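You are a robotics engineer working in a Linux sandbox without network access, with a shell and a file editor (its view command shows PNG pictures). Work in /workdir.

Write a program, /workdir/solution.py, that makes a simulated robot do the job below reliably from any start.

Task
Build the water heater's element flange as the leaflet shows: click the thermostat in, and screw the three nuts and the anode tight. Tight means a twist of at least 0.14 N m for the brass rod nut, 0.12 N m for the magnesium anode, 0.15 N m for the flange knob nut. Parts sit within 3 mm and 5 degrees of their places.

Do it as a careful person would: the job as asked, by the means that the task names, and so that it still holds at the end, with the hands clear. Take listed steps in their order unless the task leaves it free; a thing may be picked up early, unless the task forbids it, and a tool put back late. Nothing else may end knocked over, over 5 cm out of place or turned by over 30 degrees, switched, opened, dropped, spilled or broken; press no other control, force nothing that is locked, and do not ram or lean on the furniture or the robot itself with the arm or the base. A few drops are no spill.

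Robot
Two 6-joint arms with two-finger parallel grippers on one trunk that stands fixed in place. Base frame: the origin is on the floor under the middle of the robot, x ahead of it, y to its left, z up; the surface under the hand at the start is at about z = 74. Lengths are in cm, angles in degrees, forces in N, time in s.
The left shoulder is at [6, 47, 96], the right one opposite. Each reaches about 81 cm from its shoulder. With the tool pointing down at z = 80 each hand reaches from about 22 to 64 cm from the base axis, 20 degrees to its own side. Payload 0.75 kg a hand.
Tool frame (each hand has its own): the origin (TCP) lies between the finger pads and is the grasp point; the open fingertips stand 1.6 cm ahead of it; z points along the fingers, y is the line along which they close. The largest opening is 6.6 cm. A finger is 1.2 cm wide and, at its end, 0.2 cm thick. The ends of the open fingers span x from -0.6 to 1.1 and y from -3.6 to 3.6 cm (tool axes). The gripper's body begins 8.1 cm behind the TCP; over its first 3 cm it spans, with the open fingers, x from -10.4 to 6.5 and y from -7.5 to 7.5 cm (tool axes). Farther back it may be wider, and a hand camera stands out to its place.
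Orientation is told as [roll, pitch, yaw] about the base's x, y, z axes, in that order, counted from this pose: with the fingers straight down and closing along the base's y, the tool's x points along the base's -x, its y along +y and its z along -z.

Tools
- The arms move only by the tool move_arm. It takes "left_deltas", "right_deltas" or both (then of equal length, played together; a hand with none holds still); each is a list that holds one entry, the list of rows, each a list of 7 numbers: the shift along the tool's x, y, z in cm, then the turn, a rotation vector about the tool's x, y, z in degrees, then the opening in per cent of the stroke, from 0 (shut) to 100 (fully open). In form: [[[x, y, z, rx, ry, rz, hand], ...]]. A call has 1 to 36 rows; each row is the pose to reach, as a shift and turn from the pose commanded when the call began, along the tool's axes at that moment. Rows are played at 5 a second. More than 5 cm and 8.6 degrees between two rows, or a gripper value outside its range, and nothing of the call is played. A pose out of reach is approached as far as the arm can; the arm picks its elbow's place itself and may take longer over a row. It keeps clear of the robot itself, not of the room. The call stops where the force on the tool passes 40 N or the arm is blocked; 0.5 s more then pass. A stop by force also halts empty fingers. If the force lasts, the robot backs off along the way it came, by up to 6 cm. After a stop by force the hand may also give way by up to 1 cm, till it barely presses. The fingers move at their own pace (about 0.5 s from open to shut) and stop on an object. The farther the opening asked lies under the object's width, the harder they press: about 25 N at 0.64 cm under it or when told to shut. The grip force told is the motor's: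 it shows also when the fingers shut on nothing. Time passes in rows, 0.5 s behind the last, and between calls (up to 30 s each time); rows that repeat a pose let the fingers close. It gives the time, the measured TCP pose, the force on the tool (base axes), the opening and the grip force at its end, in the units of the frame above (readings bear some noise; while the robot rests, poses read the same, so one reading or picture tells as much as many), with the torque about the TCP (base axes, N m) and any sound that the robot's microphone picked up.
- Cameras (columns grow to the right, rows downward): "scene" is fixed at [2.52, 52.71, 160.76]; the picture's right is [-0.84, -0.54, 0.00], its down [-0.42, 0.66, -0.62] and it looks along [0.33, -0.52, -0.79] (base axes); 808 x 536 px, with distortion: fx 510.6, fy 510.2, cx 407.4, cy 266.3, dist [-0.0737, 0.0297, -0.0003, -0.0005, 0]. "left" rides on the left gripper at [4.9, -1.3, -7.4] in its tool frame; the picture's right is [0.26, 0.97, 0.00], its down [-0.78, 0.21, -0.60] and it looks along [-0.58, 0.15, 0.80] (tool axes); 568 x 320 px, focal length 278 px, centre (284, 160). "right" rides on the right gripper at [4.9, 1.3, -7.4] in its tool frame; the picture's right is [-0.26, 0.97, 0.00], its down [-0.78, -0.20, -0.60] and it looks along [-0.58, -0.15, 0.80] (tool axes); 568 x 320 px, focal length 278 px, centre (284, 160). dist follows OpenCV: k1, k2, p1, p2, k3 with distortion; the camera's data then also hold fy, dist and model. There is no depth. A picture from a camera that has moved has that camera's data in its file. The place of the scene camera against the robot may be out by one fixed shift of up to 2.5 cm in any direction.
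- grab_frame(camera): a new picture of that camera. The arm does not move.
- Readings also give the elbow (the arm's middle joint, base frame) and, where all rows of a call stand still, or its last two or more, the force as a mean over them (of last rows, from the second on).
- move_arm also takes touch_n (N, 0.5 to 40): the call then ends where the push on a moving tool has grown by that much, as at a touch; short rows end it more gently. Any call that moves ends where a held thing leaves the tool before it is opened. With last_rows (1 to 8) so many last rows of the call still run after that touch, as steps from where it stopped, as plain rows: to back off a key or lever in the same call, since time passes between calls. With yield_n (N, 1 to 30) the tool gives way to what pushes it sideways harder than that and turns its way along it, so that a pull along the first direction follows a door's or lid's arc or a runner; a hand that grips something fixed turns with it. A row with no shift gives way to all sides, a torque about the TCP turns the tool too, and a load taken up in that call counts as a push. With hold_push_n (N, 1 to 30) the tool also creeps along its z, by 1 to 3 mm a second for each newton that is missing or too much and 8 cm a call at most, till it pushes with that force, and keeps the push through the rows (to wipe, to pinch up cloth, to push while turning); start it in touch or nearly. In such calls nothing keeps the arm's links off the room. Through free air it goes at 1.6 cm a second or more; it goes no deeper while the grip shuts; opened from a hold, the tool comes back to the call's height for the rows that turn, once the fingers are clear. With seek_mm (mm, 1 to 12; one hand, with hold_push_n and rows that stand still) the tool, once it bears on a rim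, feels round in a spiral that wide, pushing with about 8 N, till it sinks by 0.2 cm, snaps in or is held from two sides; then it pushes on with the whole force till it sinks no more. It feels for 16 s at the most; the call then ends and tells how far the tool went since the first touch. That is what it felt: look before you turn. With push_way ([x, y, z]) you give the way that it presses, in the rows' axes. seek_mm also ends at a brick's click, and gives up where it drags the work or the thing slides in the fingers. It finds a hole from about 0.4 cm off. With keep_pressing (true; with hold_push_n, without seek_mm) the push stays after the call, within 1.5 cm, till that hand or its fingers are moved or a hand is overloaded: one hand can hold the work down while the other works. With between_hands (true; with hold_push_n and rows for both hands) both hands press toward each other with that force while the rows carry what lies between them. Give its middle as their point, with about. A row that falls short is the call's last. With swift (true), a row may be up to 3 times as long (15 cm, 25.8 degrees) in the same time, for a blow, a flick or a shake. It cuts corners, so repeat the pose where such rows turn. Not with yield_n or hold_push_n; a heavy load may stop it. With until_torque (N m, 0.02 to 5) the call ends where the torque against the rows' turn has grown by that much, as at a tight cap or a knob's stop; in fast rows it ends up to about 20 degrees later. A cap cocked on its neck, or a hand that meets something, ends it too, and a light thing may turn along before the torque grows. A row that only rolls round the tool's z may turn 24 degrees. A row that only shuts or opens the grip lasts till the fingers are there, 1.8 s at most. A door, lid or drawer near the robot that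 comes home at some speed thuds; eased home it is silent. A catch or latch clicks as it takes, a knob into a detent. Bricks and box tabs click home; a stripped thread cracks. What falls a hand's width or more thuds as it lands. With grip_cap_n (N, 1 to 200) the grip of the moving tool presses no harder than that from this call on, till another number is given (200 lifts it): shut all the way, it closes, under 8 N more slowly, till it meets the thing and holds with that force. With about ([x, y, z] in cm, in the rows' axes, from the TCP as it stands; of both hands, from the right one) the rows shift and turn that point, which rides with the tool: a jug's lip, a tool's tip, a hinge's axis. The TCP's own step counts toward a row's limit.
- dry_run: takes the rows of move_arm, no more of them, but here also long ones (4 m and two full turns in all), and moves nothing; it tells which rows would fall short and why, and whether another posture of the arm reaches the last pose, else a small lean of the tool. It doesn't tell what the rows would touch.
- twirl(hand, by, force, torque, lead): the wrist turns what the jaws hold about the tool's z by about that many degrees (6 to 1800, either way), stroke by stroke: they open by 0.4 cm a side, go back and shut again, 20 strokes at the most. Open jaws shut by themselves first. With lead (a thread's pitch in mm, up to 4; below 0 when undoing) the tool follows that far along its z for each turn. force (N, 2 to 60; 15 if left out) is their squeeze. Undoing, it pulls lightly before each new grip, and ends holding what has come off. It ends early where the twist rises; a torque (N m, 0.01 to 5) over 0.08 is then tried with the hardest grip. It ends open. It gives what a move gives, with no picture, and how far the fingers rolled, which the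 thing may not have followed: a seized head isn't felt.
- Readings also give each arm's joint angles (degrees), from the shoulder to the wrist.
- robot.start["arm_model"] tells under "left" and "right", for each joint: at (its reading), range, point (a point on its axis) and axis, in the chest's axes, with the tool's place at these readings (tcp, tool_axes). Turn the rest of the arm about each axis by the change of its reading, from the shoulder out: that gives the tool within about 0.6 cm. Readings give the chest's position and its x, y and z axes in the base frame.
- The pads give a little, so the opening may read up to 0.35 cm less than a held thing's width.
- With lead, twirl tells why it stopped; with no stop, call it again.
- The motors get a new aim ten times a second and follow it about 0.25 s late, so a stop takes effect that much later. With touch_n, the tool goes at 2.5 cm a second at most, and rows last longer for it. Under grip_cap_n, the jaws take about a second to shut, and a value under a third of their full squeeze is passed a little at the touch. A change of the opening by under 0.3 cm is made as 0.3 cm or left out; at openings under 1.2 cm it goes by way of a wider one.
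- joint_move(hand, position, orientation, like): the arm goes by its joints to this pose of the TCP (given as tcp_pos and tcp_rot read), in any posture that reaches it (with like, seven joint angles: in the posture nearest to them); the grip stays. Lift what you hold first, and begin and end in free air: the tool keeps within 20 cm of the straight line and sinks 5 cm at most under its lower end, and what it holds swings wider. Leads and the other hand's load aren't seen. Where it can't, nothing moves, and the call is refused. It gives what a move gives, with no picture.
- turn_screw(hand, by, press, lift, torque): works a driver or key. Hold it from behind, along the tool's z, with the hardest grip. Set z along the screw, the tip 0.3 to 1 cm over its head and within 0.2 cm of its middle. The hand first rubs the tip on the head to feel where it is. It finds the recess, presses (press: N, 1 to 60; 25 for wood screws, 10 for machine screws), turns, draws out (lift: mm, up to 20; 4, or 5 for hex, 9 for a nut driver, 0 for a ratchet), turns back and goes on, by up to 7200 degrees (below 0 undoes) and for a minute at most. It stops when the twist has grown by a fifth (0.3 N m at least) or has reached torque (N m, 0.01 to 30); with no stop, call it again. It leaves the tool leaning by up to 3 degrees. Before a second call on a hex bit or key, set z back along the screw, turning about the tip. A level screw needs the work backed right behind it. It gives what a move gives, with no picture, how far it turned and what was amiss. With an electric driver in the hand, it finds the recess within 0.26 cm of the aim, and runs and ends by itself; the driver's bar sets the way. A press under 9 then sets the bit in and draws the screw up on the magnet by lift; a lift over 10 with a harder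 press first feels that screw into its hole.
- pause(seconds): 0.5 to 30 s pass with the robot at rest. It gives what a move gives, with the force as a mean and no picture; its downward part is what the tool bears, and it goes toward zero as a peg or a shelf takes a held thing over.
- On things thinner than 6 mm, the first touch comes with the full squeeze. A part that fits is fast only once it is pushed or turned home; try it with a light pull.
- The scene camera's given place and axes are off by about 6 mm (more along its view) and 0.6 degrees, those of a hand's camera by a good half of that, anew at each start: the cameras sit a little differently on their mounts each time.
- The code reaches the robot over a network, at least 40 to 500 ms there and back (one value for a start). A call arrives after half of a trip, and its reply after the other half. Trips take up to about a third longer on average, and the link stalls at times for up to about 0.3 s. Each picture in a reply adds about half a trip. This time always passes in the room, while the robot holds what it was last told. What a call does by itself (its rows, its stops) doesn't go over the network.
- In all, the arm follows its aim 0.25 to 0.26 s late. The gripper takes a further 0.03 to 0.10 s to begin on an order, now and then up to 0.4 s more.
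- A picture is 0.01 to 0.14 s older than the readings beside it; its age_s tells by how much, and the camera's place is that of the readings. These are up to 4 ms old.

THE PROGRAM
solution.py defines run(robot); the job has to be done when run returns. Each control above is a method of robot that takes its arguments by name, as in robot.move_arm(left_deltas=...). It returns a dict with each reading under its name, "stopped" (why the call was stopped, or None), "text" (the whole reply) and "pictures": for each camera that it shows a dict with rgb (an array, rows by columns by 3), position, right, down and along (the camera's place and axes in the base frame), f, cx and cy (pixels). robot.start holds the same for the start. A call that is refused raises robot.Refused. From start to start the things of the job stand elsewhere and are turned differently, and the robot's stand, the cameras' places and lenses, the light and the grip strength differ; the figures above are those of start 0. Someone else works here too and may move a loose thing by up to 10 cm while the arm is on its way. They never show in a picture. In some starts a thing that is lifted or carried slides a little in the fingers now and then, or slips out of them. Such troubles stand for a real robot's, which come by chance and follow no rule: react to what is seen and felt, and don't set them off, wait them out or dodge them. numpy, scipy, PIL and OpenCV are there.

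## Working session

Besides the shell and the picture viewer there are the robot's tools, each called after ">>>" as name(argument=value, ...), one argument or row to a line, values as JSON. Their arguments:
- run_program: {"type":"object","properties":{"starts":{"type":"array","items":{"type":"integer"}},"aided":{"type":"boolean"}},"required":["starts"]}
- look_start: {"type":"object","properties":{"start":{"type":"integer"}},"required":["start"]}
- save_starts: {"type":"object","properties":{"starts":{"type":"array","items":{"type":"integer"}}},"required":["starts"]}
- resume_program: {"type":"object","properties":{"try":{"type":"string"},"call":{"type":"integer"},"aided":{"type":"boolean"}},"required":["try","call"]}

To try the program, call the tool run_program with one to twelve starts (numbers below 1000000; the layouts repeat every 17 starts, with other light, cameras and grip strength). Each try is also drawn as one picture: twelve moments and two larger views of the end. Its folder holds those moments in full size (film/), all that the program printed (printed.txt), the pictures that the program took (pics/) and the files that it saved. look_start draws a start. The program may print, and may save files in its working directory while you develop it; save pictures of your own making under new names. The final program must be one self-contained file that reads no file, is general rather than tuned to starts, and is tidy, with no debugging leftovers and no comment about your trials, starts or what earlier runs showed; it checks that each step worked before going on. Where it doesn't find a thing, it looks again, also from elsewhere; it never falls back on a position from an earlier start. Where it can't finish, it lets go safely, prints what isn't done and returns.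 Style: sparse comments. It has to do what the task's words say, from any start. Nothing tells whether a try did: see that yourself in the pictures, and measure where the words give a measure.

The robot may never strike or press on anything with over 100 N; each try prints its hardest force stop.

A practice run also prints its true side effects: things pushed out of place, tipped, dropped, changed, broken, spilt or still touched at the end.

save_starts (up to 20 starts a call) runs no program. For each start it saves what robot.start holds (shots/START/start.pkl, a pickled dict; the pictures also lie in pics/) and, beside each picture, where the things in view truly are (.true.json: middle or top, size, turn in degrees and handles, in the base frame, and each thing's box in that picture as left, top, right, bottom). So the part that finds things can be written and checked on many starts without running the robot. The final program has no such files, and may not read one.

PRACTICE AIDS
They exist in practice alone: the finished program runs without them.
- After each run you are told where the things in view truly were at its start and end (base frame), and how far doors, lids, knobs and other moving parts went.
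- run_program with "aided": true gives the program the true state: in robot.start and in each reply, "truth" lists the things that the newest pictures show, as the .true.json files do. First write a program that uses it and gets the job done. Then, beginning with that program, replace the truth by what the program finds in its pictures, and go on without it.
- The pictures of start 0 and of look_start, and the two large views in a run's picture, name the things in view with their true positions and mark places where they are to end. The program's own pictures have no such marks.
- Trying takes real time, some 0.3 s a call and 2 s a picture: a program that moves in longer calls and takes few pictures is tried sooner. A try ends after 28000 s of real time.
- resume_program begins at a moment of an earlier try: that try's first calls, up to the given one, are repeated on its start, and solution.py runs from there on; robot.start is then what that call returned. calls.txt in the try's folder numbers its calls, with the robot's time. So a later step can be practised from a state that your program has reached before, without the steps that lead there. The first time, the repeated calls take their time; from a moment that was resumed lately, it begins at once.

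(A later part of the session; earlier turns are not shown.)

```bash
cd /workdir && cat src/40_cell* src/50_grasp*
```

```text
# ---------------------------------------------------------------- the work cell

REST = vec(-10, -40, 135, 0, 80, 0)
CLEAR_SIGHT = vec(-0.69, -0.12, 0.71)  # from the right camera, just past the fingertips


def moved(balls, pose):
    return np.c_[pose(balls[:, :3]), balls[:, 3]]


class Cell:
    """Both arms and all that stands round them: moves clear of things and looks at them."""

    def __init__(self, robot):
        self.robot, self.arms = robot, [Arm(robot, side) for side in SIDES]
        self.carrier = Part("carrier", Pose())
        self.carrier.seated = self.carrier.datum = True
        self.parts = [self.carrier]
        self.mishaps, self.leaflet_span = [], [-32, 32]
        # One Kalman filter holds the errors of both arms and the carrier's shift and turn.
        self.errors = np.zeros(39)
        self.doubt = np.diag(np.r_[self.arms[0].spread, self.arms[1].spread, 2.5, 2.5, 2] ** 2)
        self.set_origin(Pose([48, 0, BOARD_HEIGHT]))

    def calibrate(self, errors):
        base = self.origin.nudged(np.r_[errors[36:38], 0, 0, 0, errors[38]])
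        for arm, own in zip(self.arms, (errors[:18], errors[18:36])):
            arm.base = base
            arm.calibrate(own)

    def loosen(self, shift):
        """The carrier stands free and may have crept."""
        self.doubt[36:, 36:] += np.diag(vec(shift, shift, 6 * shift) ** 2)

    def set_origin(self, origin):
        self.origin = origin
        self.calibrate(self.errors)
        self.furnish()

    def furnish(self):
        front = self.origin.inv([0, 0, 0])[0]
        table = slab(-30, 60, -80, 80, -9, TABLE)
        platform = slab(front - 40, front + 17.7, -70, 70, 2.5, 8.5)
        leaflet = [slab(17.5 + 0.3 * z, 40, *self.leaflet_span, z, z + 6) for z in range(-1, 26, 6)]
        walls = [slab(-60, 60, 66, 80, -9, 90), slab(-60, 60, -80, -66, -9, 90)]
        self.room = np.array([BOARD, table, platform, *leaflet, *walls])
        self.platform = Node(Pose(), solids=[Solid(*platform[:2], *platform[6:], platform[2:4])])

    def loose(self, kind=None):
        return [part for part in self.parts if not part.seated and not part.parent and kind in (None, part.kind)]

    def with_riders(self, part):
        return [part] + [other for other in self.parts if other.parent is part]

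    def besides(self, things):
        return [part for part in self.parts if part not in things]

    def mishaps_near(self, part):
        return sum(np.linalg.norm(place - part.middle) < 3 for place in self.mishaps)

    def other(self, arm):
        return self.arms[arm is self.arms[0]]

    def arm_balls(self, arm, q, hand):
        _, elbow, wrist, tool = arm.links(q + arm.errors[:6])
        limbs = np.r_[np.linspace(elbow / 3, elbow, 4), np.linspace(elbow, wrist, 8)[1:]]
        return moved(np.r_[moved(hand, tool), np.c_[limbs, np.full(len(limbs), 3.6)]], arm.stand)

    def gaps(self, arm, path, opening=None, ignore=(), loaded=True):
        """For each joint position, the distance of each ball of the arm (and its load) from the things."""
        hand = hand_balls(arm.grip if opening is None else opening, arm.sign)
        if loaded and arm.held:
            hand = np.r_[arm.held.balls(arm.held.local), hand]
        balls = np.concatenate([self.arm_balls(arm, q, hand) for q in path])
        gaps = bulk_gap(self.room, balls)
        for part in self.parts:
            if part is not arm.held and part not in ignore:
                gaps = np.minimum(gaps, part.gap(balls))
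        return gaps.reshape(len(path), -1)

    def apart(self, arm, path, theirs=None):
        """For each joint position, the distance from the other arm at all of its positions."""
        other = self.other(arm)
        hand, their_hand = hand_balls(FULL_OPENING, arm.sign)[::2], hand_balls(FULL_OPENING, other.sign)[::2]
        mine = np.concatenate([self.arm_balls(arm, q, hand) for q in path])
        theirs = np.concatenate([self.arm_balls(other, q, their_hand) for q in theirs or [other.aim]])
        return ((cdist(mine[:, :3], theirs[:, :3]) - theirs[:, 3]).min(1) - mine[:, 3]).reshape(len(path), -1).min(1) - 2

    def is_free(self, arm, a, b, margin):
        """Whether the way from a to b keeps a margin from all things, as far as its ends allow."""
        n = int(np.abs(b - a).max() / 2.2) + 3
        path, gain = np.linspace(a, b, n), 0.15 * margin * np.arange(n)[:, None]
        gaps = np.c_[self.gaps(arm, path), self.apart(arm, path)]
        ends = np.minimum(gaps[0] + gain, gaps[-1] + gain[::-1])
        return (gaps >= np.minimum(ends - 0.2 * np.abs(ends) - 0.1, margin)).all()

    def route(self, arm, goal, margin=2.0):
        """Corners of a way to a joint position, over or round whatever is there."""
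        def detours(q):
            tool = arm.tool_at(q)
            poses = [tool.shifted(h * UP - back * tool.R[:, 2]) for h, back in ((5, 0), (2, 6), (12, 0), (12, 7), (22, 2), (24, 9))]
            found = [np.clip(arm.solve(pose), JOINT_LOW, JOINT_HIGH) for pose in poses]
            return [q] + [v for v in found if np.abs(v - q).max() < 75 and self.gaps(arm, [v]).min() > 0.75 * margin]

        if self.is_free(arm, arm.aim, goal, margin):
            return [goal]
        outs = [v for v in detours(arm.aim) if self.is_free(arm, arm.aim, v, margin)]
        ins = [v for v in detours(goal) if self.is_free(arm, v, goal, margin)]
        middles = [[], *[[v] for v in (REST, (REST + goal) / 2 - [0, 15, 0, 0, 0, 0], REST + [35, 0, -20, 0, 10, 0])]]
        routes = [[arm.aim, a, *m, b, goal] for a in outs for b in ins for m in middles[:1 if arm.held else 4]]
        routes.sort(key=lambda r: np.linalg.norm(np.diff(r, axis=0) * [1, 1, 1, 0.3, 0.3, 0.2], axis=1).sum())
        for route in routes:
            if all(self.is_free(arm, a, b, margin) for a, b in zip(route[1:-2], route[2:-1])):
                return [q for a, b in zip(route[:-2], route[1:-1]) if np.abs(b - a).max() > 0.01 for q in (b, b)] + [goal]

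    def make_way(self, arm, path):
        other = self.other(arm)
        if not other.held and self.apart(arm, path).min() < 1.5:
            self.travel(other, REST)

    def travel(self, arm, goal, grip=None):
        other = self.other(arm)
        if goal is not REST:
            self.make_way(arm, [goal])
        route = self.route(arm, goal)
        if route is None and goal is not REST and not other.held:
            self.travel(other, REST)
            route = self.route(arm, goal)
        route = route or self.route(arm, goal, 0.7)
        if route is None:
            raise Trouble(f"no free way for the {arm.side} arm")
        if np.abs(goal - arm.aim).max() > 0.01:
            arm.play(route, pace=2.5 if arm.held else 3.5)
        if grip not in (None, arm.grip) and not arm.held:
            arm.squeeze(grip)

    def view_pose(self, arm, point, heading, tilt, distance):
        R = tool_turn(heading, tilt)
        return Pose(point - R @ (unit(CLEAR_SIGHT * [1, arm.sign, 1]) * distance + arm.eye.p), R)

    def hand_node(self, arm):
        return Node(arm.tool, screens=hand_screens(arm.opening))

    def snap(self, arm):
        """A picture with its camera placed by the arm's model."""
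        picture = self.robot.grab_frame(camera=arm.side)["pictures"][arm.side]
        arm.read_camera(picture)
        view = View(picture, Node(arm.tool @ arm.eye))
        view.arm, view.q, view.opening = arm, arm.q, arm.opening
        view.screens = [Node(arm.eye.inv, parent=view.node, screens=hand_screens(arm.opening)), self.hand_node(self.other(arm))]
        return view

    def camera_model(self, view):
        """Pose of the view's camera by the arm's model, and its change with each of the arm's errors."""
        arm, J = view.arm, np.zeros((6, 39))
        pose = arm.tool_at(view.q) @ arm.eye
        for k in [*(np.arange(18) + 18 * self.arms.index(arm)), 36, 37, 38]:
            self.calibrate(self.errors + 0.01 * np.eye(39)[k])
            J[:, k] = pose.step_to(arm.tool_at(view.q) @ arm.eye) / 0.01
        self.calibrate(self.errors)
        return pose, J

    def learn_from(self, view, reach=0):
        """Fits the camera to the seated parts and takes the result into the arm's model."""
        pose, J = self.camera_model(view)
        spread = J @ self.doubt @ J.T + np.diag(vec(0.035, 0.035, 0.035, 0.1, 0.1, 0.1) ** 2)
        node, things = view.node, [part for part in self.parts if part.datum]
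        screens = self.besides(things)
        node.local, node.prior, node.info = pose, pose, np.linalg.inv(spread)
        if reach:
            swing_camera(view, things, screens, reach, (-4, 0, 4))
        hits, share = refine([view], things, screens, (10, 8, 6, 4, 3, 2) if reach else (5, 3, 2, 2))
        miss = pose.step_to(node.pose)
        locked = hits > (60 if reach else 20) and share > 0.55 and miss @ node.info @ miss < 60
        if locked:
            gain = self.doubt @ J.T @ node.info
            self.doubt = self.doubt - gain @ (spread - node.cov) @ gain.T
            self.errors = self.errors + gain @ miss
            self.calibrate(self.errors)
        else:
            node.local = pose
        node.info = None
        view.score = hits, share, miss
        return locked

    def look(self, arm):
        view = self.snap(arm)
        if not self.learn_from(view):
            self.learn_from(view, 12)
        return view

    def fit(self, part, views, sigma, reaches=(10, 7, 5, 3, 2)):
        """Moves the part onto its outline in the views; gives count and share of the edges found."""
        lever, things = np.eye(6), self.with_riders(part)
        if part.parent:
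            lever[:3, 3:] = np.radians(np.cross(part.pose.p - part.parent.tool(PAD), np.eye(3)))
        part.put(part.pose, part.parent)
        part.info = np.linalg.inv(lever @ np.diag(np.square(sigma)) @ lever.T)
        found = refine(views, things, self.besides(things), reaches)
        part.info = None
        return found

    def in_sight(self, arm, q, points, ignore):
        """The share of the points that the arm's camera would see from q."""
        eye, hidden = (arm.tool_at(q) @ arm.eye).p, np.zeros(len(points), bool)
        for node in self.besides(ignore) + [self.platform, self.hand_node(self.other(arm))]:
            back = node.pose.inv
            hidden |= np.any([crossed(planes, back(eye), back(points)) for planes in node.screens], 0)
        return 1 - hidden.mean()

    def find_view(self, arm, part, pose, point, heading, tilt, distance, theirs=None):
        """Joint position near the wished view of a point from which the part, at a pose, shows well."""
        skin, best = pose(part.skin), (np.inf, None)
        reach = np.linalg.norm(skin - point, axis=1)
        marks = skin[reach <= max(np.median(reach), 7)]
        wishes = itertools.product((0, 12, -12, 25, -25, 40, -40, 60, -60), (0, 8, -8, 16, -16, 25, -25, 35, -35), (0, 2.5, 5, 9, 14))
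        for cost, dh, dt, dd in sorted((abs(dh) / 12 + abs(dt) / 12 + dd / 2.5, dh, dt, dd) for dh, dt, dd in wishes):
            q = arm.solve(self.view_pose(arm, point, heading + dh, tilt + dt, distance + dd))
            if cost < best[0] and arm.slack(q) > 3 and self.gaps(arm, [q], FULL_OPENING).min() > 1.5:
                cost += 12 * (1 - self.in_sight(arm, q, marks, self.with_riders(part)))
                if cost < best[0] and (not theirs or self.apart(arm, [q], theirs)[0] > 1.6):
                    best = cost, q
        if best[1] is None:
            raise Trouble(f"the {arm.side} camera cannot get a view of the {part.kind}")
        return best[1]


# ---------------------------------------------------------------- choosing grips

PAD = vec(0.3, 0, 1.0)  # the spot of the finger that is set on a part
HEADINGS = range(-180, 180, 10)
# For each kind: its width, the heights to hold it at and the tilts of the tool, the best first.
HOLDS = {"thermostat": (2.6, [1.8], (36, 30, 43, 50, 56)), "block": (4.6, [1.35, 2.0], (42, 35, 48, 53, 26, 15, 5)),
         "nut": (2.45, [1.15], (40, 32, 48, 55, 22, 10)), "knob": (2.55, [1.7, 2.2], (42, 34, 50, 57, 24, 10)),
         "flange": (5.3, [12.4], (82, 75, 90, 68, 60, 50, 35, 20, 5)), "gasket": (0.95, [1.35], (42, 48, 53, 35, 25)),
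         "anode": (2.1, [17.2], (40, 48, 32, 56, 24))}
KEYED = ("thermostat", "flange")
ROLLERS = {"block": 1.3, "knob": 1.3, "nut": 0.85}  # what may lie on its side, with the middle of its rim


class Grip:
    """A way to hold a part: the tool's pose in the part's frame, and the part's width there."""

    def __init__(self, heading, tilt, spot, width, cost):
        R = tool_turn(heading, tilt)
        self.pose = Pose(spot - R @ PAD, R)
        self.heading, self.tilt, self.width, self.cost = heading, tilt, width, cost
        self.opening = min(FULL_OPENING, width + (1.1 if width < 1.5 else 1.5))

    def holds(self, arm):
        return abs(arm.opening + 0.1 - self.width) < 0.45


@functools.lru_cache
def grips(kind):
    """Families of grips that differ in their heading alone."""
    width, heights, tilts = HOLDS[kind]
    axis, asides = ROD if kind == "flange" else vec(0, 0), (5.12, -5.12) if kind == "gasket" else (0,)
    headings, widths = ((0, 90, 180, -90), (2.6, 2, 2.6, 2)) if kind == "thermostat" else (HEADINGS, [width] * 36)
    holds = [(height, tilt, 0.06 * i + 0.03 * j) for i, height in enumerate(heights) for j, tilt in enumerate(tilts)]
    if kind in ROLLERS:
        holds += [(ROLLERS[kind], tilt, 0.25) for tilt in (70, 90, 110, 135)]
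    skew = 0.12 * np.abs(np.sin(np.radians(headings))) * (kind == "flange")
    families = [[Grip(h, tilt, rot_z(h) @ [0, aside, height] + [*axis, 0], w, cost + extra) for h, w, extra in zip(headings, widths, skew)]
                for height, tilt, cost in holds for aside in asides]
    if kind == "flange":
        flange, hand = Part(kind, Pose()), hand_balls(FULL_OPENING, 1)
        families = [[grip for grip in family if min(flange.gap(moved(hand, tool)).min() for tool in (grip.pose, backed(grip.pose))) > 0.45]
                    for family in families]
    return [family for family in families if family]


def backed(tool):
    return tool.shifted(0.8 * UP - 3.5 * tool.R[:, 2])


def roominess(cell, arm, part, poses, opening):
    """About 1 where the hand has room and reach to spare at all the poses, below 0 where it has none."""
    path = np.array([arm.solve(pose) for pose in poses])
    slack = arm.slack(path)
    if slack < 0 or np.abs(np.diff(path, axis=0)).max(initial=0) > 60:
        return -1.0
    gaps = cell.gaps(arm, path, opening, [part], loaded=False)
    hand = hand_balls(opening, arm.sign)
    wanted = np.full(gaps.shape[1], 1.5)
    wanted[:len(hand)] = np.clip(0.15 + 0.11 * (np.linalg.norm(hand[:, :3] - [0, 0, 1.7], axis=1) - opening / 2), 0.25, 1.2)
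    # Under a load, the friction of a nearly straight arm reads as a force that stops it.
    bent = (path[:, 2].min() - 50) / 30 if part.kind == "flange" else 1.0
    return min((gaps / wanted).min() * 1.3 - 0.3, 0.4 + slack / 30, bent, 1.0) - np.abs(path[0, 3::2]).sum() / 1500


class Access:
    """How well each grip serves to lift a part by rise from a pose, or to lower it there."""

    def __init__(self, cell, part, pose, rise=None):
        self.cell, self.part, self.pose, self.known = cell, part, pose, {}
        self.rise = rise or (6.5 if part.kind == "anode" else 3.0)

    def rate(self, arm, grip):
        tool = self.pose @ grip.pose
        poses = [backed(tool), tool, tool.shifted(self.rise / 2 * UP), tool.shifted(self.rise * UP)]
        # The anode's pose tells by its yaw from where to hold it, so that the other hand's camera can see it.
        askew = abs(grip.heading) / 150 * (self.part.kind == "anode")
        return roominess(self.cell, arm, self.part, poses, grip.opening) - grip.cost - askew

    def ratings(self, arm, family):
        if (arm, family[0]) not in self.known:
            self.known[arm, family[0]] = vec(*[self.rate(arm, grip) for grip in family])
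        return self.known[arm, family[0]]


def steadiness(arm, grip, start, end):
    """Above 1 where a part stays about upright as the joints run from one pose to the other."""
    a, b = (arm.solve(access.pose.shifted(access.rise * UP) @ grip.pose) for access in (start, end))
    return 1.3 - max((arm.tool_at(q) @ grip.pose.inv).lean for q in np.linspace(a, b, 7)) / 20


class Plan:
    """The best arm and grip to carry a part from one pose to another."""

    def __init__(self, start, end, least=0.0):
        self.score, self.part, self.start, self.arm, self.entry = least, start.part, start, None, 0.0
        for arm, family in itertools.product(start.cell.arms, grips(self.part.kind)):
            if 1 - family[0].cost <= self.score or any(access.ratings(arm, family).max() <= self.score
                                                       for access in sorted((start, end), key=lambda a: -len(a.known))):
                continue
            takes, puts = start.ratings(arm, family), end.ratings(arm, family)
            if self.part.kind == "flange":
                takes = vec(*[min(take, steadiness(arm, grip, start, end)) if min(take, put) > self.score else -1
                              for grip, take, put in zip(family, takes, puts)])
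            i = j = np.minimum(takes, puts).argmax()
            if self.part.kind not in KEYED:
                i, j = takes.argmax(), puts.argmax()
            if min(takes[i], puts[j]) > self.score:
                self.score, self.arm, self.grip = min(takes[i], puts[j]), arm, family[i]
                self.goal = end.pose @ Pose(R=rot_z(family[j].heading - family[i].heading))


def free_places(cell, part, goal):
    """Places on the board with room round them, those that lie best between the part and its goal first."""
    others, places, chosen = cell.besides([part]), [], []
    for x, y in itertools.product(np.arange(-18 + part.radius, 13 - part.radius, 2), np.arange(-36, 37, 2)):
        balls = part.balls(Pose([x, y, 0]))
        room = min(other.gap(balls).min() for other in others)
        if room > 1.5 and not any(Part(part.kind, Pose([x, y, 0])).clashes(other) for other in others):
            detour = np.hypot(x - part.middle[0], y - part.middle[1]) + 1.5 * np.hypot(x - goal.p[0], y - goal.p[1])
            places.append((detour + x - 4 * min(room, 5), x, y))
    for _, x, y in sorted(places):
        if all(np.hypot(x - u, y - v) > 5 for u, v, _ in chosen):
            chosen.append(vec(x, y, 0))
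    return chosen[:12]


def stopover(cell, start, end, least):
    """A move to a place on the board from which the part has a better way to its goal, or None."""
    part, best = start.part, None
    turns = [rot_z(yaw) for yaw in range(0, 360, 30)]
    if part.kind not in KEYED:
        turns = turns[:1] + [R @ rot_y(90) for R in turns if part.pose.lean > 60]
    for place in free_places(cell, part, end.pose):
        for R in turns:
            middle = Access(cell, part, resting(part, place, R))
            first = Plan(start, middle, least)
            second = first.arm and Plan(middle, end, least)
            if second and second.arm:
                best, least = first, min(first.score, second.score)
        if least > 0.55:
            break
    return best
```

```bash
cd /workdir && cat src/45_find* src/30_parts*
```

```text
# ---------------------------------------------------------------- finding the parts

# For each kind: its colour, the height and radii of the disc or ring in which that shows, its least contrast,
# and how far from that spot the part may be.
LOOKS = {"flange": ("blue", 0.3, 0, 8.1, 0.45, 1.5), "thermostat": ("red", 1.5, 0, 1.2, 0.3, 0.9),
         "gasket": ("dark", 0.8, 4.7, 5.6, 0.4, 1.0), "block": ("light", 2.5, 0.5, 2.0, 0.85, 0.9),
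         "knob": ("red", 1.3, 0, 1.25, 0.33, 0.8), "nut": ("brass", 0.8, 0, 1.2, 0.33, 0.8),
         "anode": ("wood", 1.6, 0, 2.2, 0.3, 2.5)}
HOLDERS = {"anode": "cup", "thermostat": "tray"}
MESH = 0.4
GRID = np.stack(np.meshgrid(np.arange(-32, 28, MESH), np.arange(-60, 60, MESH), [0.0]), -1)[:, :, 0]
# Views for the right hand, mirrored for the left: the point to look at, heading, tilt and distance.
CARRIER_VIEWS = (((0, 0, 3), 45, 0, 40), ((0, 0, 8), 90, 5, 36), ((-6, 0, 0), 130, -10, 38), ((0, 0, 8), 60, 15, 30),
                 ((0, 0, 5), 5, 20, 30), ((0, 0, 8), 25, 40, 24), ((0, 0, 3), 20, 20, 21))
LOOKOUTS = (((-15, -22, 0), 100, -15, 40), ((0, -26, 0), 20, -12, 40), ((-18, -5, 0), 80, -20, 36), ((10, -12, 0), 45, -5, 36),
            ((-10, -42, 0), 30, -25, 38), ((12, -38, 0), 10, -15, 36))


def ramp(values, zero, one):
    return np.clip((values - zero) / (one - zero), 0, 1)


def ground_at(points):
    return np.where((np.abs(points[..., :2] - BOARD[:2]) < BOARD[2:4]).all(-1), 0.0, TABLE)


def colours(view, seen):
    """How well each pixel has each of the parts' colours, judged against the board's."""
    logs = np.log(cv2.GaussianBlur(view.rgb.astype(np.float32), (0, 0), 0.6) + 8)
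    board = view.sample(view.project(GRID), logs)[seen & (ground_at(GRID) == 0)]
    r, light, b = np.moveaxis(logs - np.median(board, 0), -1, 0)
    red, blue = r - light, b - light
    return {"red": ramp(red, 0.28, 0.45) * ramp(blue, -0.45, -0.3), "brass": ramp(blue, -0.3, -0.45) * ramp(red, 0.55, 0.4),
            "blue": ramp(blue - red, 0.35, 0.5), "dark": ramp(light, -0.45, -0.7) * ramp(red, 0.3, 0.15),
            "wood": ramp(red - blue, 0.1, 0.22) * ramp(light, -0.05, -0.3) * ramp(red - blue, 0.75, 0.55),
            "table": ramp(red - blue, 0.1, 0.22), "light": np.clip(light, -0.3, 0.6) * 3 + np.clip(blue - red, -0.3, 0.2) * 2}


def contrast(view, colour, level, seen, inside, around):
    """For each place on the grid, how much more of the colour there is inside a stencil than around it."""
    plan = view.sample(view.project(GRID + (ground_at(GRID) + level)[..., None] * UP), colour) * seen
    means, covers = [], []
    for stencil in (inside, around):
        weights = (stencil / stencil.sum()).astype(np.float32)
        covers.append(cv2.filter2D(seen.astype(np.float32), -1, weights))
        means.append(cv2.filter2D(plan, -1, weights) / np.maximum(covers[-1], 0.3))
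    return (means[0] - means[1]) * (np.minimum(*covers) > 0.5)


def stencil_grid(reach):
    steps = np.arange(-int(reach / MESH), int(reach / MESH) + 1) * MESH
    return np.meshgrid(steps, steps)


def spots(view, colour, seen, level, r0, r1, least):
    """Places where a disc or ring of the colour stands out, the plainest first."""
    r = np.hypot(*stencil_grid(r1 + 1.7))
    score = contrast(view, colour, level, seen, (r >= r0) & (r <= r1), (r < r0 - 0.5) | (np.abs(r - r1 - 1.1) < 0.6))
    score = cv2.GaussianBlur(score.astype(np.float32), (0, 0), 0.5)
    peaks = (score > least) & (score == cv2.dilate(score, np.ones((int(2 * r1 / MESH) | 1,) * 2)))
    return GRID[peaks][np.argsort(-score[peaks])][:10]


def resting(part, place, R):
    """The pose in which the part rests on the board or the table with its middle over a place."""
    pose = Pose(place - R @ [0, 0, part.height / 2], R)
    skin = pose(part.skin)
    return pose.shifted((ground_at(skin) - skin[:, 2]).max() * UP)


def attitudes(part, place):
    """Poses in which the part may be found: upright, leaning off the board's edge, or fallen over."""
    yaws = {"flange": range(0, 360, 15), "thermostat": part.pose.yaw + np.arange(-75, 91, 15)}.get(part.kind, [0])
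    turns, beyond = [rot_z(yaw) for yaw in yaws], np.abs(place[:2] - BOARD[:2]) - BOARD[2:4]
    if part.kind in ("block", "gasket") and abs(beyond.max()) < part.radius:
        outward = np.sign(place - [*BOARD[:2], 0]) * np.eye(3)[beyond.argmax()]
        turns += [turn(np.cross(UP, outward) * lean) for lean in vec(0.6, 1, 1.4) * np.degrees(-0.8 * TABLE / part.radius)]
    if part.kind in ("block", "knob", "nut"):
        turns += [rot_z(yaw) @ rot_y(90) for yaw in range(0, 180 if part.kind == "block" else 360, 15)]
        turns += [rot_y(180)] * (part.kind != "block")
    return [resting(part, place, R) for R in turns]


def locate(cell, part, views, poses, spread):
    """Puts the part at the best of these poses, each shifted by up to spread; gives the share of its edges found."""
    view, things, eye, starts, ends = views[0], cell.with_riders(part), views[0].node.pose.p, [], []
    for pose in poses:
        part.put(pose)
        edges, middle = Edges(view, things, cell.besides(things), 5.0), part.middle
        distance = np.linalg.norm(middle - eye)
        shift, _, score = edges.best_shift(max(3, spread * view.focal[0] / distance))
        ray = view.ray(view.project(middle) + shift)
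        distance = (middle - eye)[2] / ray[2] if ray[2] < -0.45 else distance
        starts.append((score + 0.1 * (pose.lean < 2), pose.shifted(eye + distance * ray - middle)))
    for _, pose in sorted(starts, key=lambda start: -start[0])[:6]:
        part.put(pose)
        sigma = [0.3, 0.3, 0.25, 4, 4, 1] if 2 < pose.lean < 60 else [0.3, 0.3, 0.12, 0.5, 0.5, 7]
        hits, share = cell.fit(part, views, sigma, (5, 3, 2, 2))
        ends.append((share * hits / (hits + 4), part.pose))
    share, pose = max(ends, key=lambda end: end[0] + 0.04 * (end[1].lean < 2))
    part.put(pose)
    return share


def open_ground(cell, view):
    screens = view.screens + [cell.platform] + [part for part in cell.parts if part.seated]
    seen = view.sees((GRID + UP).reshape(-1, 3), screens).reshape(GRID.shape[:2])
    seen &= unit(view.node.pose.p - GRID)[..., 2] > 0.42
    return seen if (seen & (ground_at(GRID) == 0)).sum() > 150 else None


def in_view(cell, view, part, border=4):
    screens = view.screens + [cell.platform] + cell.besides(cell.with_riders(part))
    return view.sees(part.pose(part.skin), screens, border).mean()


def bound_leaflet(cell, view, table):
    """Narrows the span in which the leaflet may stand, as far as bare table shows beside it."""
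    for y in (*range(-32, -12), *range(13, 33)):
        points = vec(*itertools.product((20.5, 24), (y - 1, y, y + 1), [2]))
        if view.sees(points, view.screens + cell.parts).all() and view.sample(view.project(points), table).min() > 0.5:
            low, high = cell.leaflet_span
            cell.leaflet_span = [max(low, y - 2), high] if y < 0 else [low, min(high, y + 2)]
    cell.furnish()


def take_stock(cell, view):
    """Enters the loose parts that a view shows, in place of what was noted there before; gives those parts."""
    seen, shown = open_ground(cell, view), []
    if seen is None:
        return shown
    maps, rank, eye = colours(view, seen), list(LOOKS).index, view.node.pose.p
    bound_leaflet(cell, view, maps["table"])
    for kind, (colour, *disc, spread) in LOOKS.items():
        for place in spots(view, maps[colour], seen, *disc):
            part, before = Part(kind, Pose(place)), cell.parts
            twins = [other for other in cell.loose(kind) if np.linalg.norm((other.middle - place)[:2]) < part.radius + spread]
            rivals = twins + [other for other in before if other.kind not in HOLDERS.values() and part.clashes(other)]
            if any(other in shown or other not in cell.loose() or rank(other.kind) < rank(kind) for other in rivals):
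                continue
            cell.parts = cell.besides([thing for other in rivals for thing in cell.with_riders(other)]) + [part]
            if kind in HOLDERS and not any(other.kind == HOLDERS[kind] for other in cell.parts):
                cell.parts.append(Part(HOLDERS[kind], Pose(), part))
            part.put(twins[0].pose if twins else part.pose)
            part.trust = locate(cell, part, [view], attitudes(part, place) + [twin.pose for twin in twins], spread)
            part.distance, whole = np.linalg.norm(part.middle - eye), in_view(cell, view, part)
            if part.trust < {"anode": 0.62, "flange": 0.55, "thermostat": 0.53}.get(kind, 0.47) or whole < (0.35 if twins else 0.6):
                cell.parts = before
            elif twins and np.linalg.norm(twins[0].middle - part.middle) < 1.5 and (whole < 0.6 or twins[0].distance < part.distance - 8):
                cell.parts = before
                shown.append(twins[0])
            else:
                shown.append(part)
    for part in cell.loose():
        pose, near = part.pose, np.linalg.norm(part.middle - eye) < min(45, eye[2] / 0.45)
        if part not in shown and near and in_view(cell, view, part, 25) > 0.9:
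            if locate(cell, part, [view], [pose], 1.5) < 0.35:
                cell.parts = cell.besides(cell.with_riders(part))
            part.put(pose)
    return shown


def find_carrier(cell, view):
    """The carrier's pose as a view shows it, or None."""
    cell.parts, best = [], (0, None)
    seen, (x, y) = open_ground(cell, view), stencil_grid(13)
    if seen is not None:
        maps, r = colours(view, seen), np.hypot(x - ROD[0], y - ROD[1])
        pedestal = np.clip(contrast(view, maps["light"], PEDESTAL_TOP, seen, r < 2.2, np.abs(r - 4) < 0.6), 0, 1)
        for yaw in range(-20, 21, 5):
            u, v, _ = np.moveaxis(np.stack([x, y, 0 * x], -1) @ rot_z(yaw), -1, 0)
            beyond = np.maximum(np.abs(u) - 6, np.abs(v) - 9)
            score = pedestal * contrast(view, maps["dark"], 0.6, seen, (beyond < 0) & (r > 3), np.abs(beyond - 1.2) < 0.8)
            if score.max() > best[0]:
                best = (score.max(), Pose(GRID.reshape(-1, 3)[score.argmax()], rot_z(yaw)))
    carrier = Part("carrier", Pose())
    found = best[0] > 0.2 and locate(cell, carrier, [view], [best[1]], 1.0) > 0.45
    cell.parts = [cell.carrier]
    return Pose(carrier.pose.p * [1, 1, 0], rot_z(carrier.pose.yaw)) if found else None


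def tour(cell, views):
    """Takes each hand's camera to those of the views that it can reach."""
    for arm in cell.arms:
        for point, heading, tilt, distance in views:
            q = arm.solve(cell.view_pose(arm, vec(1, arm.sign, 1) * point, arm.sign * heading, tilt, distance))
            if arm.slack(q) > 3 and cell.gaps(arm, [q]).min() > 2:
                cell.travel(arm, q, grip=FULL_OPENING)
                yield cell.snap(arm)
        cell.travel(arm, REST)


def overview(cell):
    for arm in cell.arms:
        cell.travel(arm, REST)
    picture = cell.robot.grab_frame(camera="scene")["pictures"]["scene"]
    view = View(picture, Node(cell.origin.inv @ camera_pose(picture)))
    view.screens = [cell.hand_node(arm) for arm in cell.arms]
    return view


def check_camera(cell, arm):
    """Fits the hand's camera to the fingers, against one background after another."""
    pictures = [cell.robot.start["pictures"][arm.side]]
    for swing in (0, 15, -15, 30, 7):
        cell.travel(arm, REST + [swing, 0, 0, 0, 0, 0], grip=FULL_OPENING)
        pictures.append(cell.robot.grab_frame(camera=arm.side)["pictures"][arm.side])
        if fit_mount(arm, pictures[-2:]):
            return
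    shift = 18 * cell.arms.index(arm) + np.arange(12, 15)
    cell.doubt[shift, shift] = vec(0.3, 0.3, 0.6) ** 2


def survey(cell):
    """Finds the carrier, sets the arms' models right on it and notes where the parts are."""
    for arm in cell.arms:
        arm.glide(arm.tool.shifted(UP * max(0.1, 30 - arm.tool.p[2])))
        check_camera(cell, arm)
    cell.calibrate(cell.errors)
    for view in itertools.chain([overview(cell)], tour(cell, [((x, -4, 0), 45, -10, 46) for x in (0, -8)])):
        pose = find_carrier(cell, view)
        if pose:
            break
    else:
        raise Trouble("the carrier was not found")
    view.node.local = pose.inv @ view.node.pose
    cell.set_origin(cell.origin @ pose)
    if not view.arm:
        take_stock(cell, view)
    locks = []
    for view in tour(cell, CARRIER_VIEWS):
        if cell.learn_from(view, 12 if view.arm in locks else 60):
            locks.append(view.arm)
            take_stock(cell, view)
    if min(map(locks.count, cell.arms)) < 2:
        raise Trouble("the hand cameras do not make out the carrier")


def search(cell, kind):
    """Looks for a part from above, then from one lookout after another."""
    take_stock(cell, overview(cell))
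    views = tour(cell, LOOKOUTS)
    while not cell.loose(kind):
        view = next(views, None)
        if view is None:
            raise Trouble(f"no {kind} was found")
        cell.learn_from(view)
        take_stock(cell, view)


def inspect(cell, kind, goal):
    """Looks closely at the loose part of a kind that lies best, and again from aside if it does not plainly stand."""
    poses, missed = [], []
    for aside in (0, 45, -45, 0, 25, -25, 0):
        if not cell.loose(kind):
            search(cell, kind)
        part = min(cell.loose(kind), key=lambda p: np.linalg.norm(p.middle - goal.p) + 40 * cell.mishaps_near(p))
        arm, place = cell.arms[int(part.middle[1] < 0)], part.middle
        heading, distance = bearing(place - arm.stand.p) + aside, 16 + 1.6 * max(part.radius, part.height / 2)
        cell.travel(arm, cell.find_view(arm, part, part.pose, place, heading, -8, distance), grip=FULL_OPENING)
        part.distance = np.inf
        view = cell.look(arm)
        found = [p for p in take_stock(cell, view) if p.kind == kind and np.linalg.norm(p.middle - place) < 3]
        raw(cell, view, kind, found)
        if not found:
            if part in missed:
                cell.parts = cell.besides(cell.with_riders(part))
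            missed.append(part)
            continue
        pose, axis = found[0].pose, 0 if kind == "flange" else 2
        if kind != "flange" and pose.lean < 3 or any(pose.R[:, axis] @ other.R[:, axis] > 0.98 for other in poses):
            return found[0]
        poses.append(pose)
    raise Trouble(f"no {kind} was made out")


# ---------------------------------------------------------------- the parts

# The frame of the work has its origin under the middle of the carrier, on the board.
BOARD_HEIGHT, TABLE = 74.9, -0.9
ROD, SOCKET, BOSS, STUDS = vec(0, 1.2), vec(-3.4, -2.0), vec(1.2, -3.1), (vec(0, 7), vec(0, -7))
PEDESTAL_TOP, ROD_TOP, SOCKET_TOP, SHOULDER_TOP, STUD_TOP = 3.6, 17.8, 1.5, 3.5, 5.4
BLOCK_HEIGHT, GASKET_SEAT, CUP_TOP = 2.6, 3.75, 4.5


def post(x, y, r, z0, z1, ring=0.0):
    return (x, y, 0, 0, ring, r, z0, z1)


def slab(x0, x1, y0, y1, z0, z1):
    return ((x0 + x1) / 2, (y0 + y1) / 2, (x1 - x0) / 2, (y1 - y0) / 2, 0, 0, z0, z1)


BOARD = vec(*slab(-21, 15, -45, 45, -9, 0))


def bulk_gap(bulk, balls):
    """Distance of each ball from the nearest of some posts, rings and slabs."""
    d = np.abs(balls[:, None, :2] - bulk[:, :2]) - bulk[:, 2:4]
    a = np.linalg.norm(np.maximum(d, 0), axis=-1) + np.minimum(d.max(-1), 0)
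    a = np.where(bulk[:, 4] > 0, np.abs(a - bulk[:, 4]), a) - bulk[:, 5]
    b = np.maximum(bulk[:, 6] - balls[:, 2:3], balls[:, 2:3] - bulk[:, 7])
    return (np.hypot(np.maximum(a, 0), np.maximum(b, 0)) + np.minimum(np.maximum(a, b), 0)).min(1) - balls[:, 3]


FACE = "top bottom side face"
# For each kind: the solids whose edges show, and the bulk that takes up room.
SHAPES = {
    "carrier": ([Solid(0, 0, 0, 0.76, (6, 9), "dark"), Solid(*ROD, 1, 3.4, 2.41, "light", FACE),
                 Solid(*ROD, 3.6, 17.6, 0.276, "any", "top side"),
                 *[Solid(*s, 1, 3.5, 0.8, "any", "side", 6) for s in STUDS],
                 *[Solid(*s, 3.5, 5.2, 0.27, "any", "top side") for s in STUDS],
                 Solid(*SOCKET, 1, 1.48, (1.3, 1.59), "light", "top face"),
                 Solid(*SOCKET, 1, 1.48, (0.99, 1.3), "dark", "top", hole=True)],
                [slab(-6, 6, -9, 9, 0, 1), post(*ROD, 2.45, 1, PEDESTAL_TOP), post(*ROD, 0.3, 1, ROD_TOP),
                 post(*SOCKET, 2, 1, 1.5), *[post(*s, 0.8, 1, 3.5) for s in STUDS],
                 *[post(*s, 0.3, 1, STUD_TOP) for s in STUDS]]),
    "block": ([Solid(0, 0, 0.1, 2.45, 2.3), Solid(0, 0, 0, BLOCK_HEIGHT, 0.4, "dark", "top bottom", hole=True)],
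              [post(0, 0, 2.3, 0, BLOCK_HEIGHT)]),
    "nut": ([Solid(0, 0, 0.37, 1.33, 1.15, "brass"), Solid(0, 0, 0, 0.35, 0.83, "brass", "bottom side"),
             Solid(0, 0, 0, 1.45, 0.28, "dark", "top bottom", hole=True)],
            [post(0, 0, 1.25, 0, 1.4)]),
    "knob": ([Solid(0, 0, 0.37, 2.33, 1.2, "red"), Solid(0, 0, 0, 0.3, 0.86, "brass"),
              Solid(0, 0, 2.3, 2.42, 0.65, "brass", "top face"), Solid(0, 0, 0, 2.45, 0.4, "dark", "top bottom", hole=True)],
             [post(0, 0, 1.3, 0, 2.4)]),
    "thermostat": ([Solid(0, 0, 0, 2.15, (0.98, 1.28), "red"), Solid(0, 0, 2.2, 12.4, 0.24, "red", "top side")],
                   [slab(-1, 1, -1.3, 1.3, 0, 2.2), post(0, 0, 0.25, 2.2, 12.5)]),
    "tray": ([Solid(0, 0, 0, 0.63, (1.74, 2.03), "any", FACE)], [slab(-1.75, 1.75, -2.05, 2.05, 0, 0.65)]),
    "flange": ([Solid(0, 0, 0.05, 0.25, 8.17, "blue"), Solid(0, 0, 0.3, 1.18, 4.53, "any", "top face"),
                Solid(*ROD, 1.2, 15.3, 2.64, "any", "top side"), Solid(*SOCKET, 1.2, 10.8, 0.54, "any", "side"),
                Solid(*BOSS, 1.2, 2.3, 0.815, "light", "top face", 6), Solid(*BOSS, 1.2, 2.3, 0.41, "dark", "top", hole=True),
                *[Solid(*s, 0, 0.25, 0.45, "any", "top", hole=True) for s in STUDS]],
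               [post(0, 0, 8.15, 0, 0.25), post(0, 0, 4.6, 0, 1.2), post(*ROD, 2.65, 0, 15.6), post(*SOCKET, 0.55, 0, 11.4),
                post(*BOSS, 0.82, 0, 2.3)]),
    "gasket": ([Solid(0, 0, 0, 1.2, 5.58, "dark")], [post(0, 0, 0.47, 0, 1.2, ring=5.13)]),
    "anode": ([Solid(0, 0, 1.0, 18.3, 1.05, "any", "bottom side"), Solid(0, 0, 18.2, 18.33, 1.05, "light", "top face"),
               Solid(0, 0, 18.2, 18.5, 0.9, "any", ""), Solid(0, 0, 0.05, 1.0, 0.33, "dark", "bottom side")],
              [post(0, 0, 1.05, 0, 18.5)]),
    "cup": ([Solid(0, 0, 0, 4.4, 2.3, "any", FACE)], [post(0, 0, 0.6, 0, CUP_TOP, ring=1.8)]),
}


class Part(Node):
    def __init__(self, kind, pose, parent=None):
        solids, bulk = SHAPES[kind]
        super().__init__(pose, parent=parent, solids=solids)
        self.kind, self.bulk = kind, np.array(bulk, float)
        self.seated = self.datum = False
        self.trust, self.distance = 0.0, np.inf  # how well and from how far it was last seen
        self.height = self.bulk[:, 7].max()
        self.radius = (np.linalg.norm(np.abs(self.bulk[:, :2]) + self.bulk[:, 2:4], axis=1) + self.bulk[:, 4:6].sum(1)).max()
        rings = []
        for x, y, hx, hy, ring, r, z0, z1 in self.bulk:
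            reach = np.hypot(hx, hy) + ring + r
            a = np.linspace(0, 2 * np.pi, int(6 + 3 * reach), endpoint=False)
            for z in np.linspace(z0, z1, int(2 + (z1 - z0) / 3)):
                rings.append(np.c_[x + reach * np.cos(a), y + reach * np.sin(a), 0 * a + z])
        self.skin = np.concatenate(rings)

    def put(self, pose, parent=None):
        self.parent = parent
        self.local = self.prior = self.local_of(pose)

    @property
    def middle(self):
        return self.pose([0, 0, self.height / 2])

    def balls(self, pose, girth=1.0):
        return np.c_[pose(self.skin * [girth, girth, 1]), np.zeros(len(self.skin))]

    def gap(self, balls):
        gaps = np.full(len(balls), 9.0)
        near = np.linalg.norm(balls[:, :3] - self.middle, axis=1) < np.hypot(self.radius, self.height / 2) + 4 + balls[:, 3]
        gaps[near] = bulk_gap(self.bulk, np.c_[self.pose.inv(balls[near, :3]), balls[near, 3]])
        return gaps

    def clashes(self, other):
        return other.gap(self.balls(self.pose.shifted(0.3 * UP), 0.6)).min() < -0.1
```

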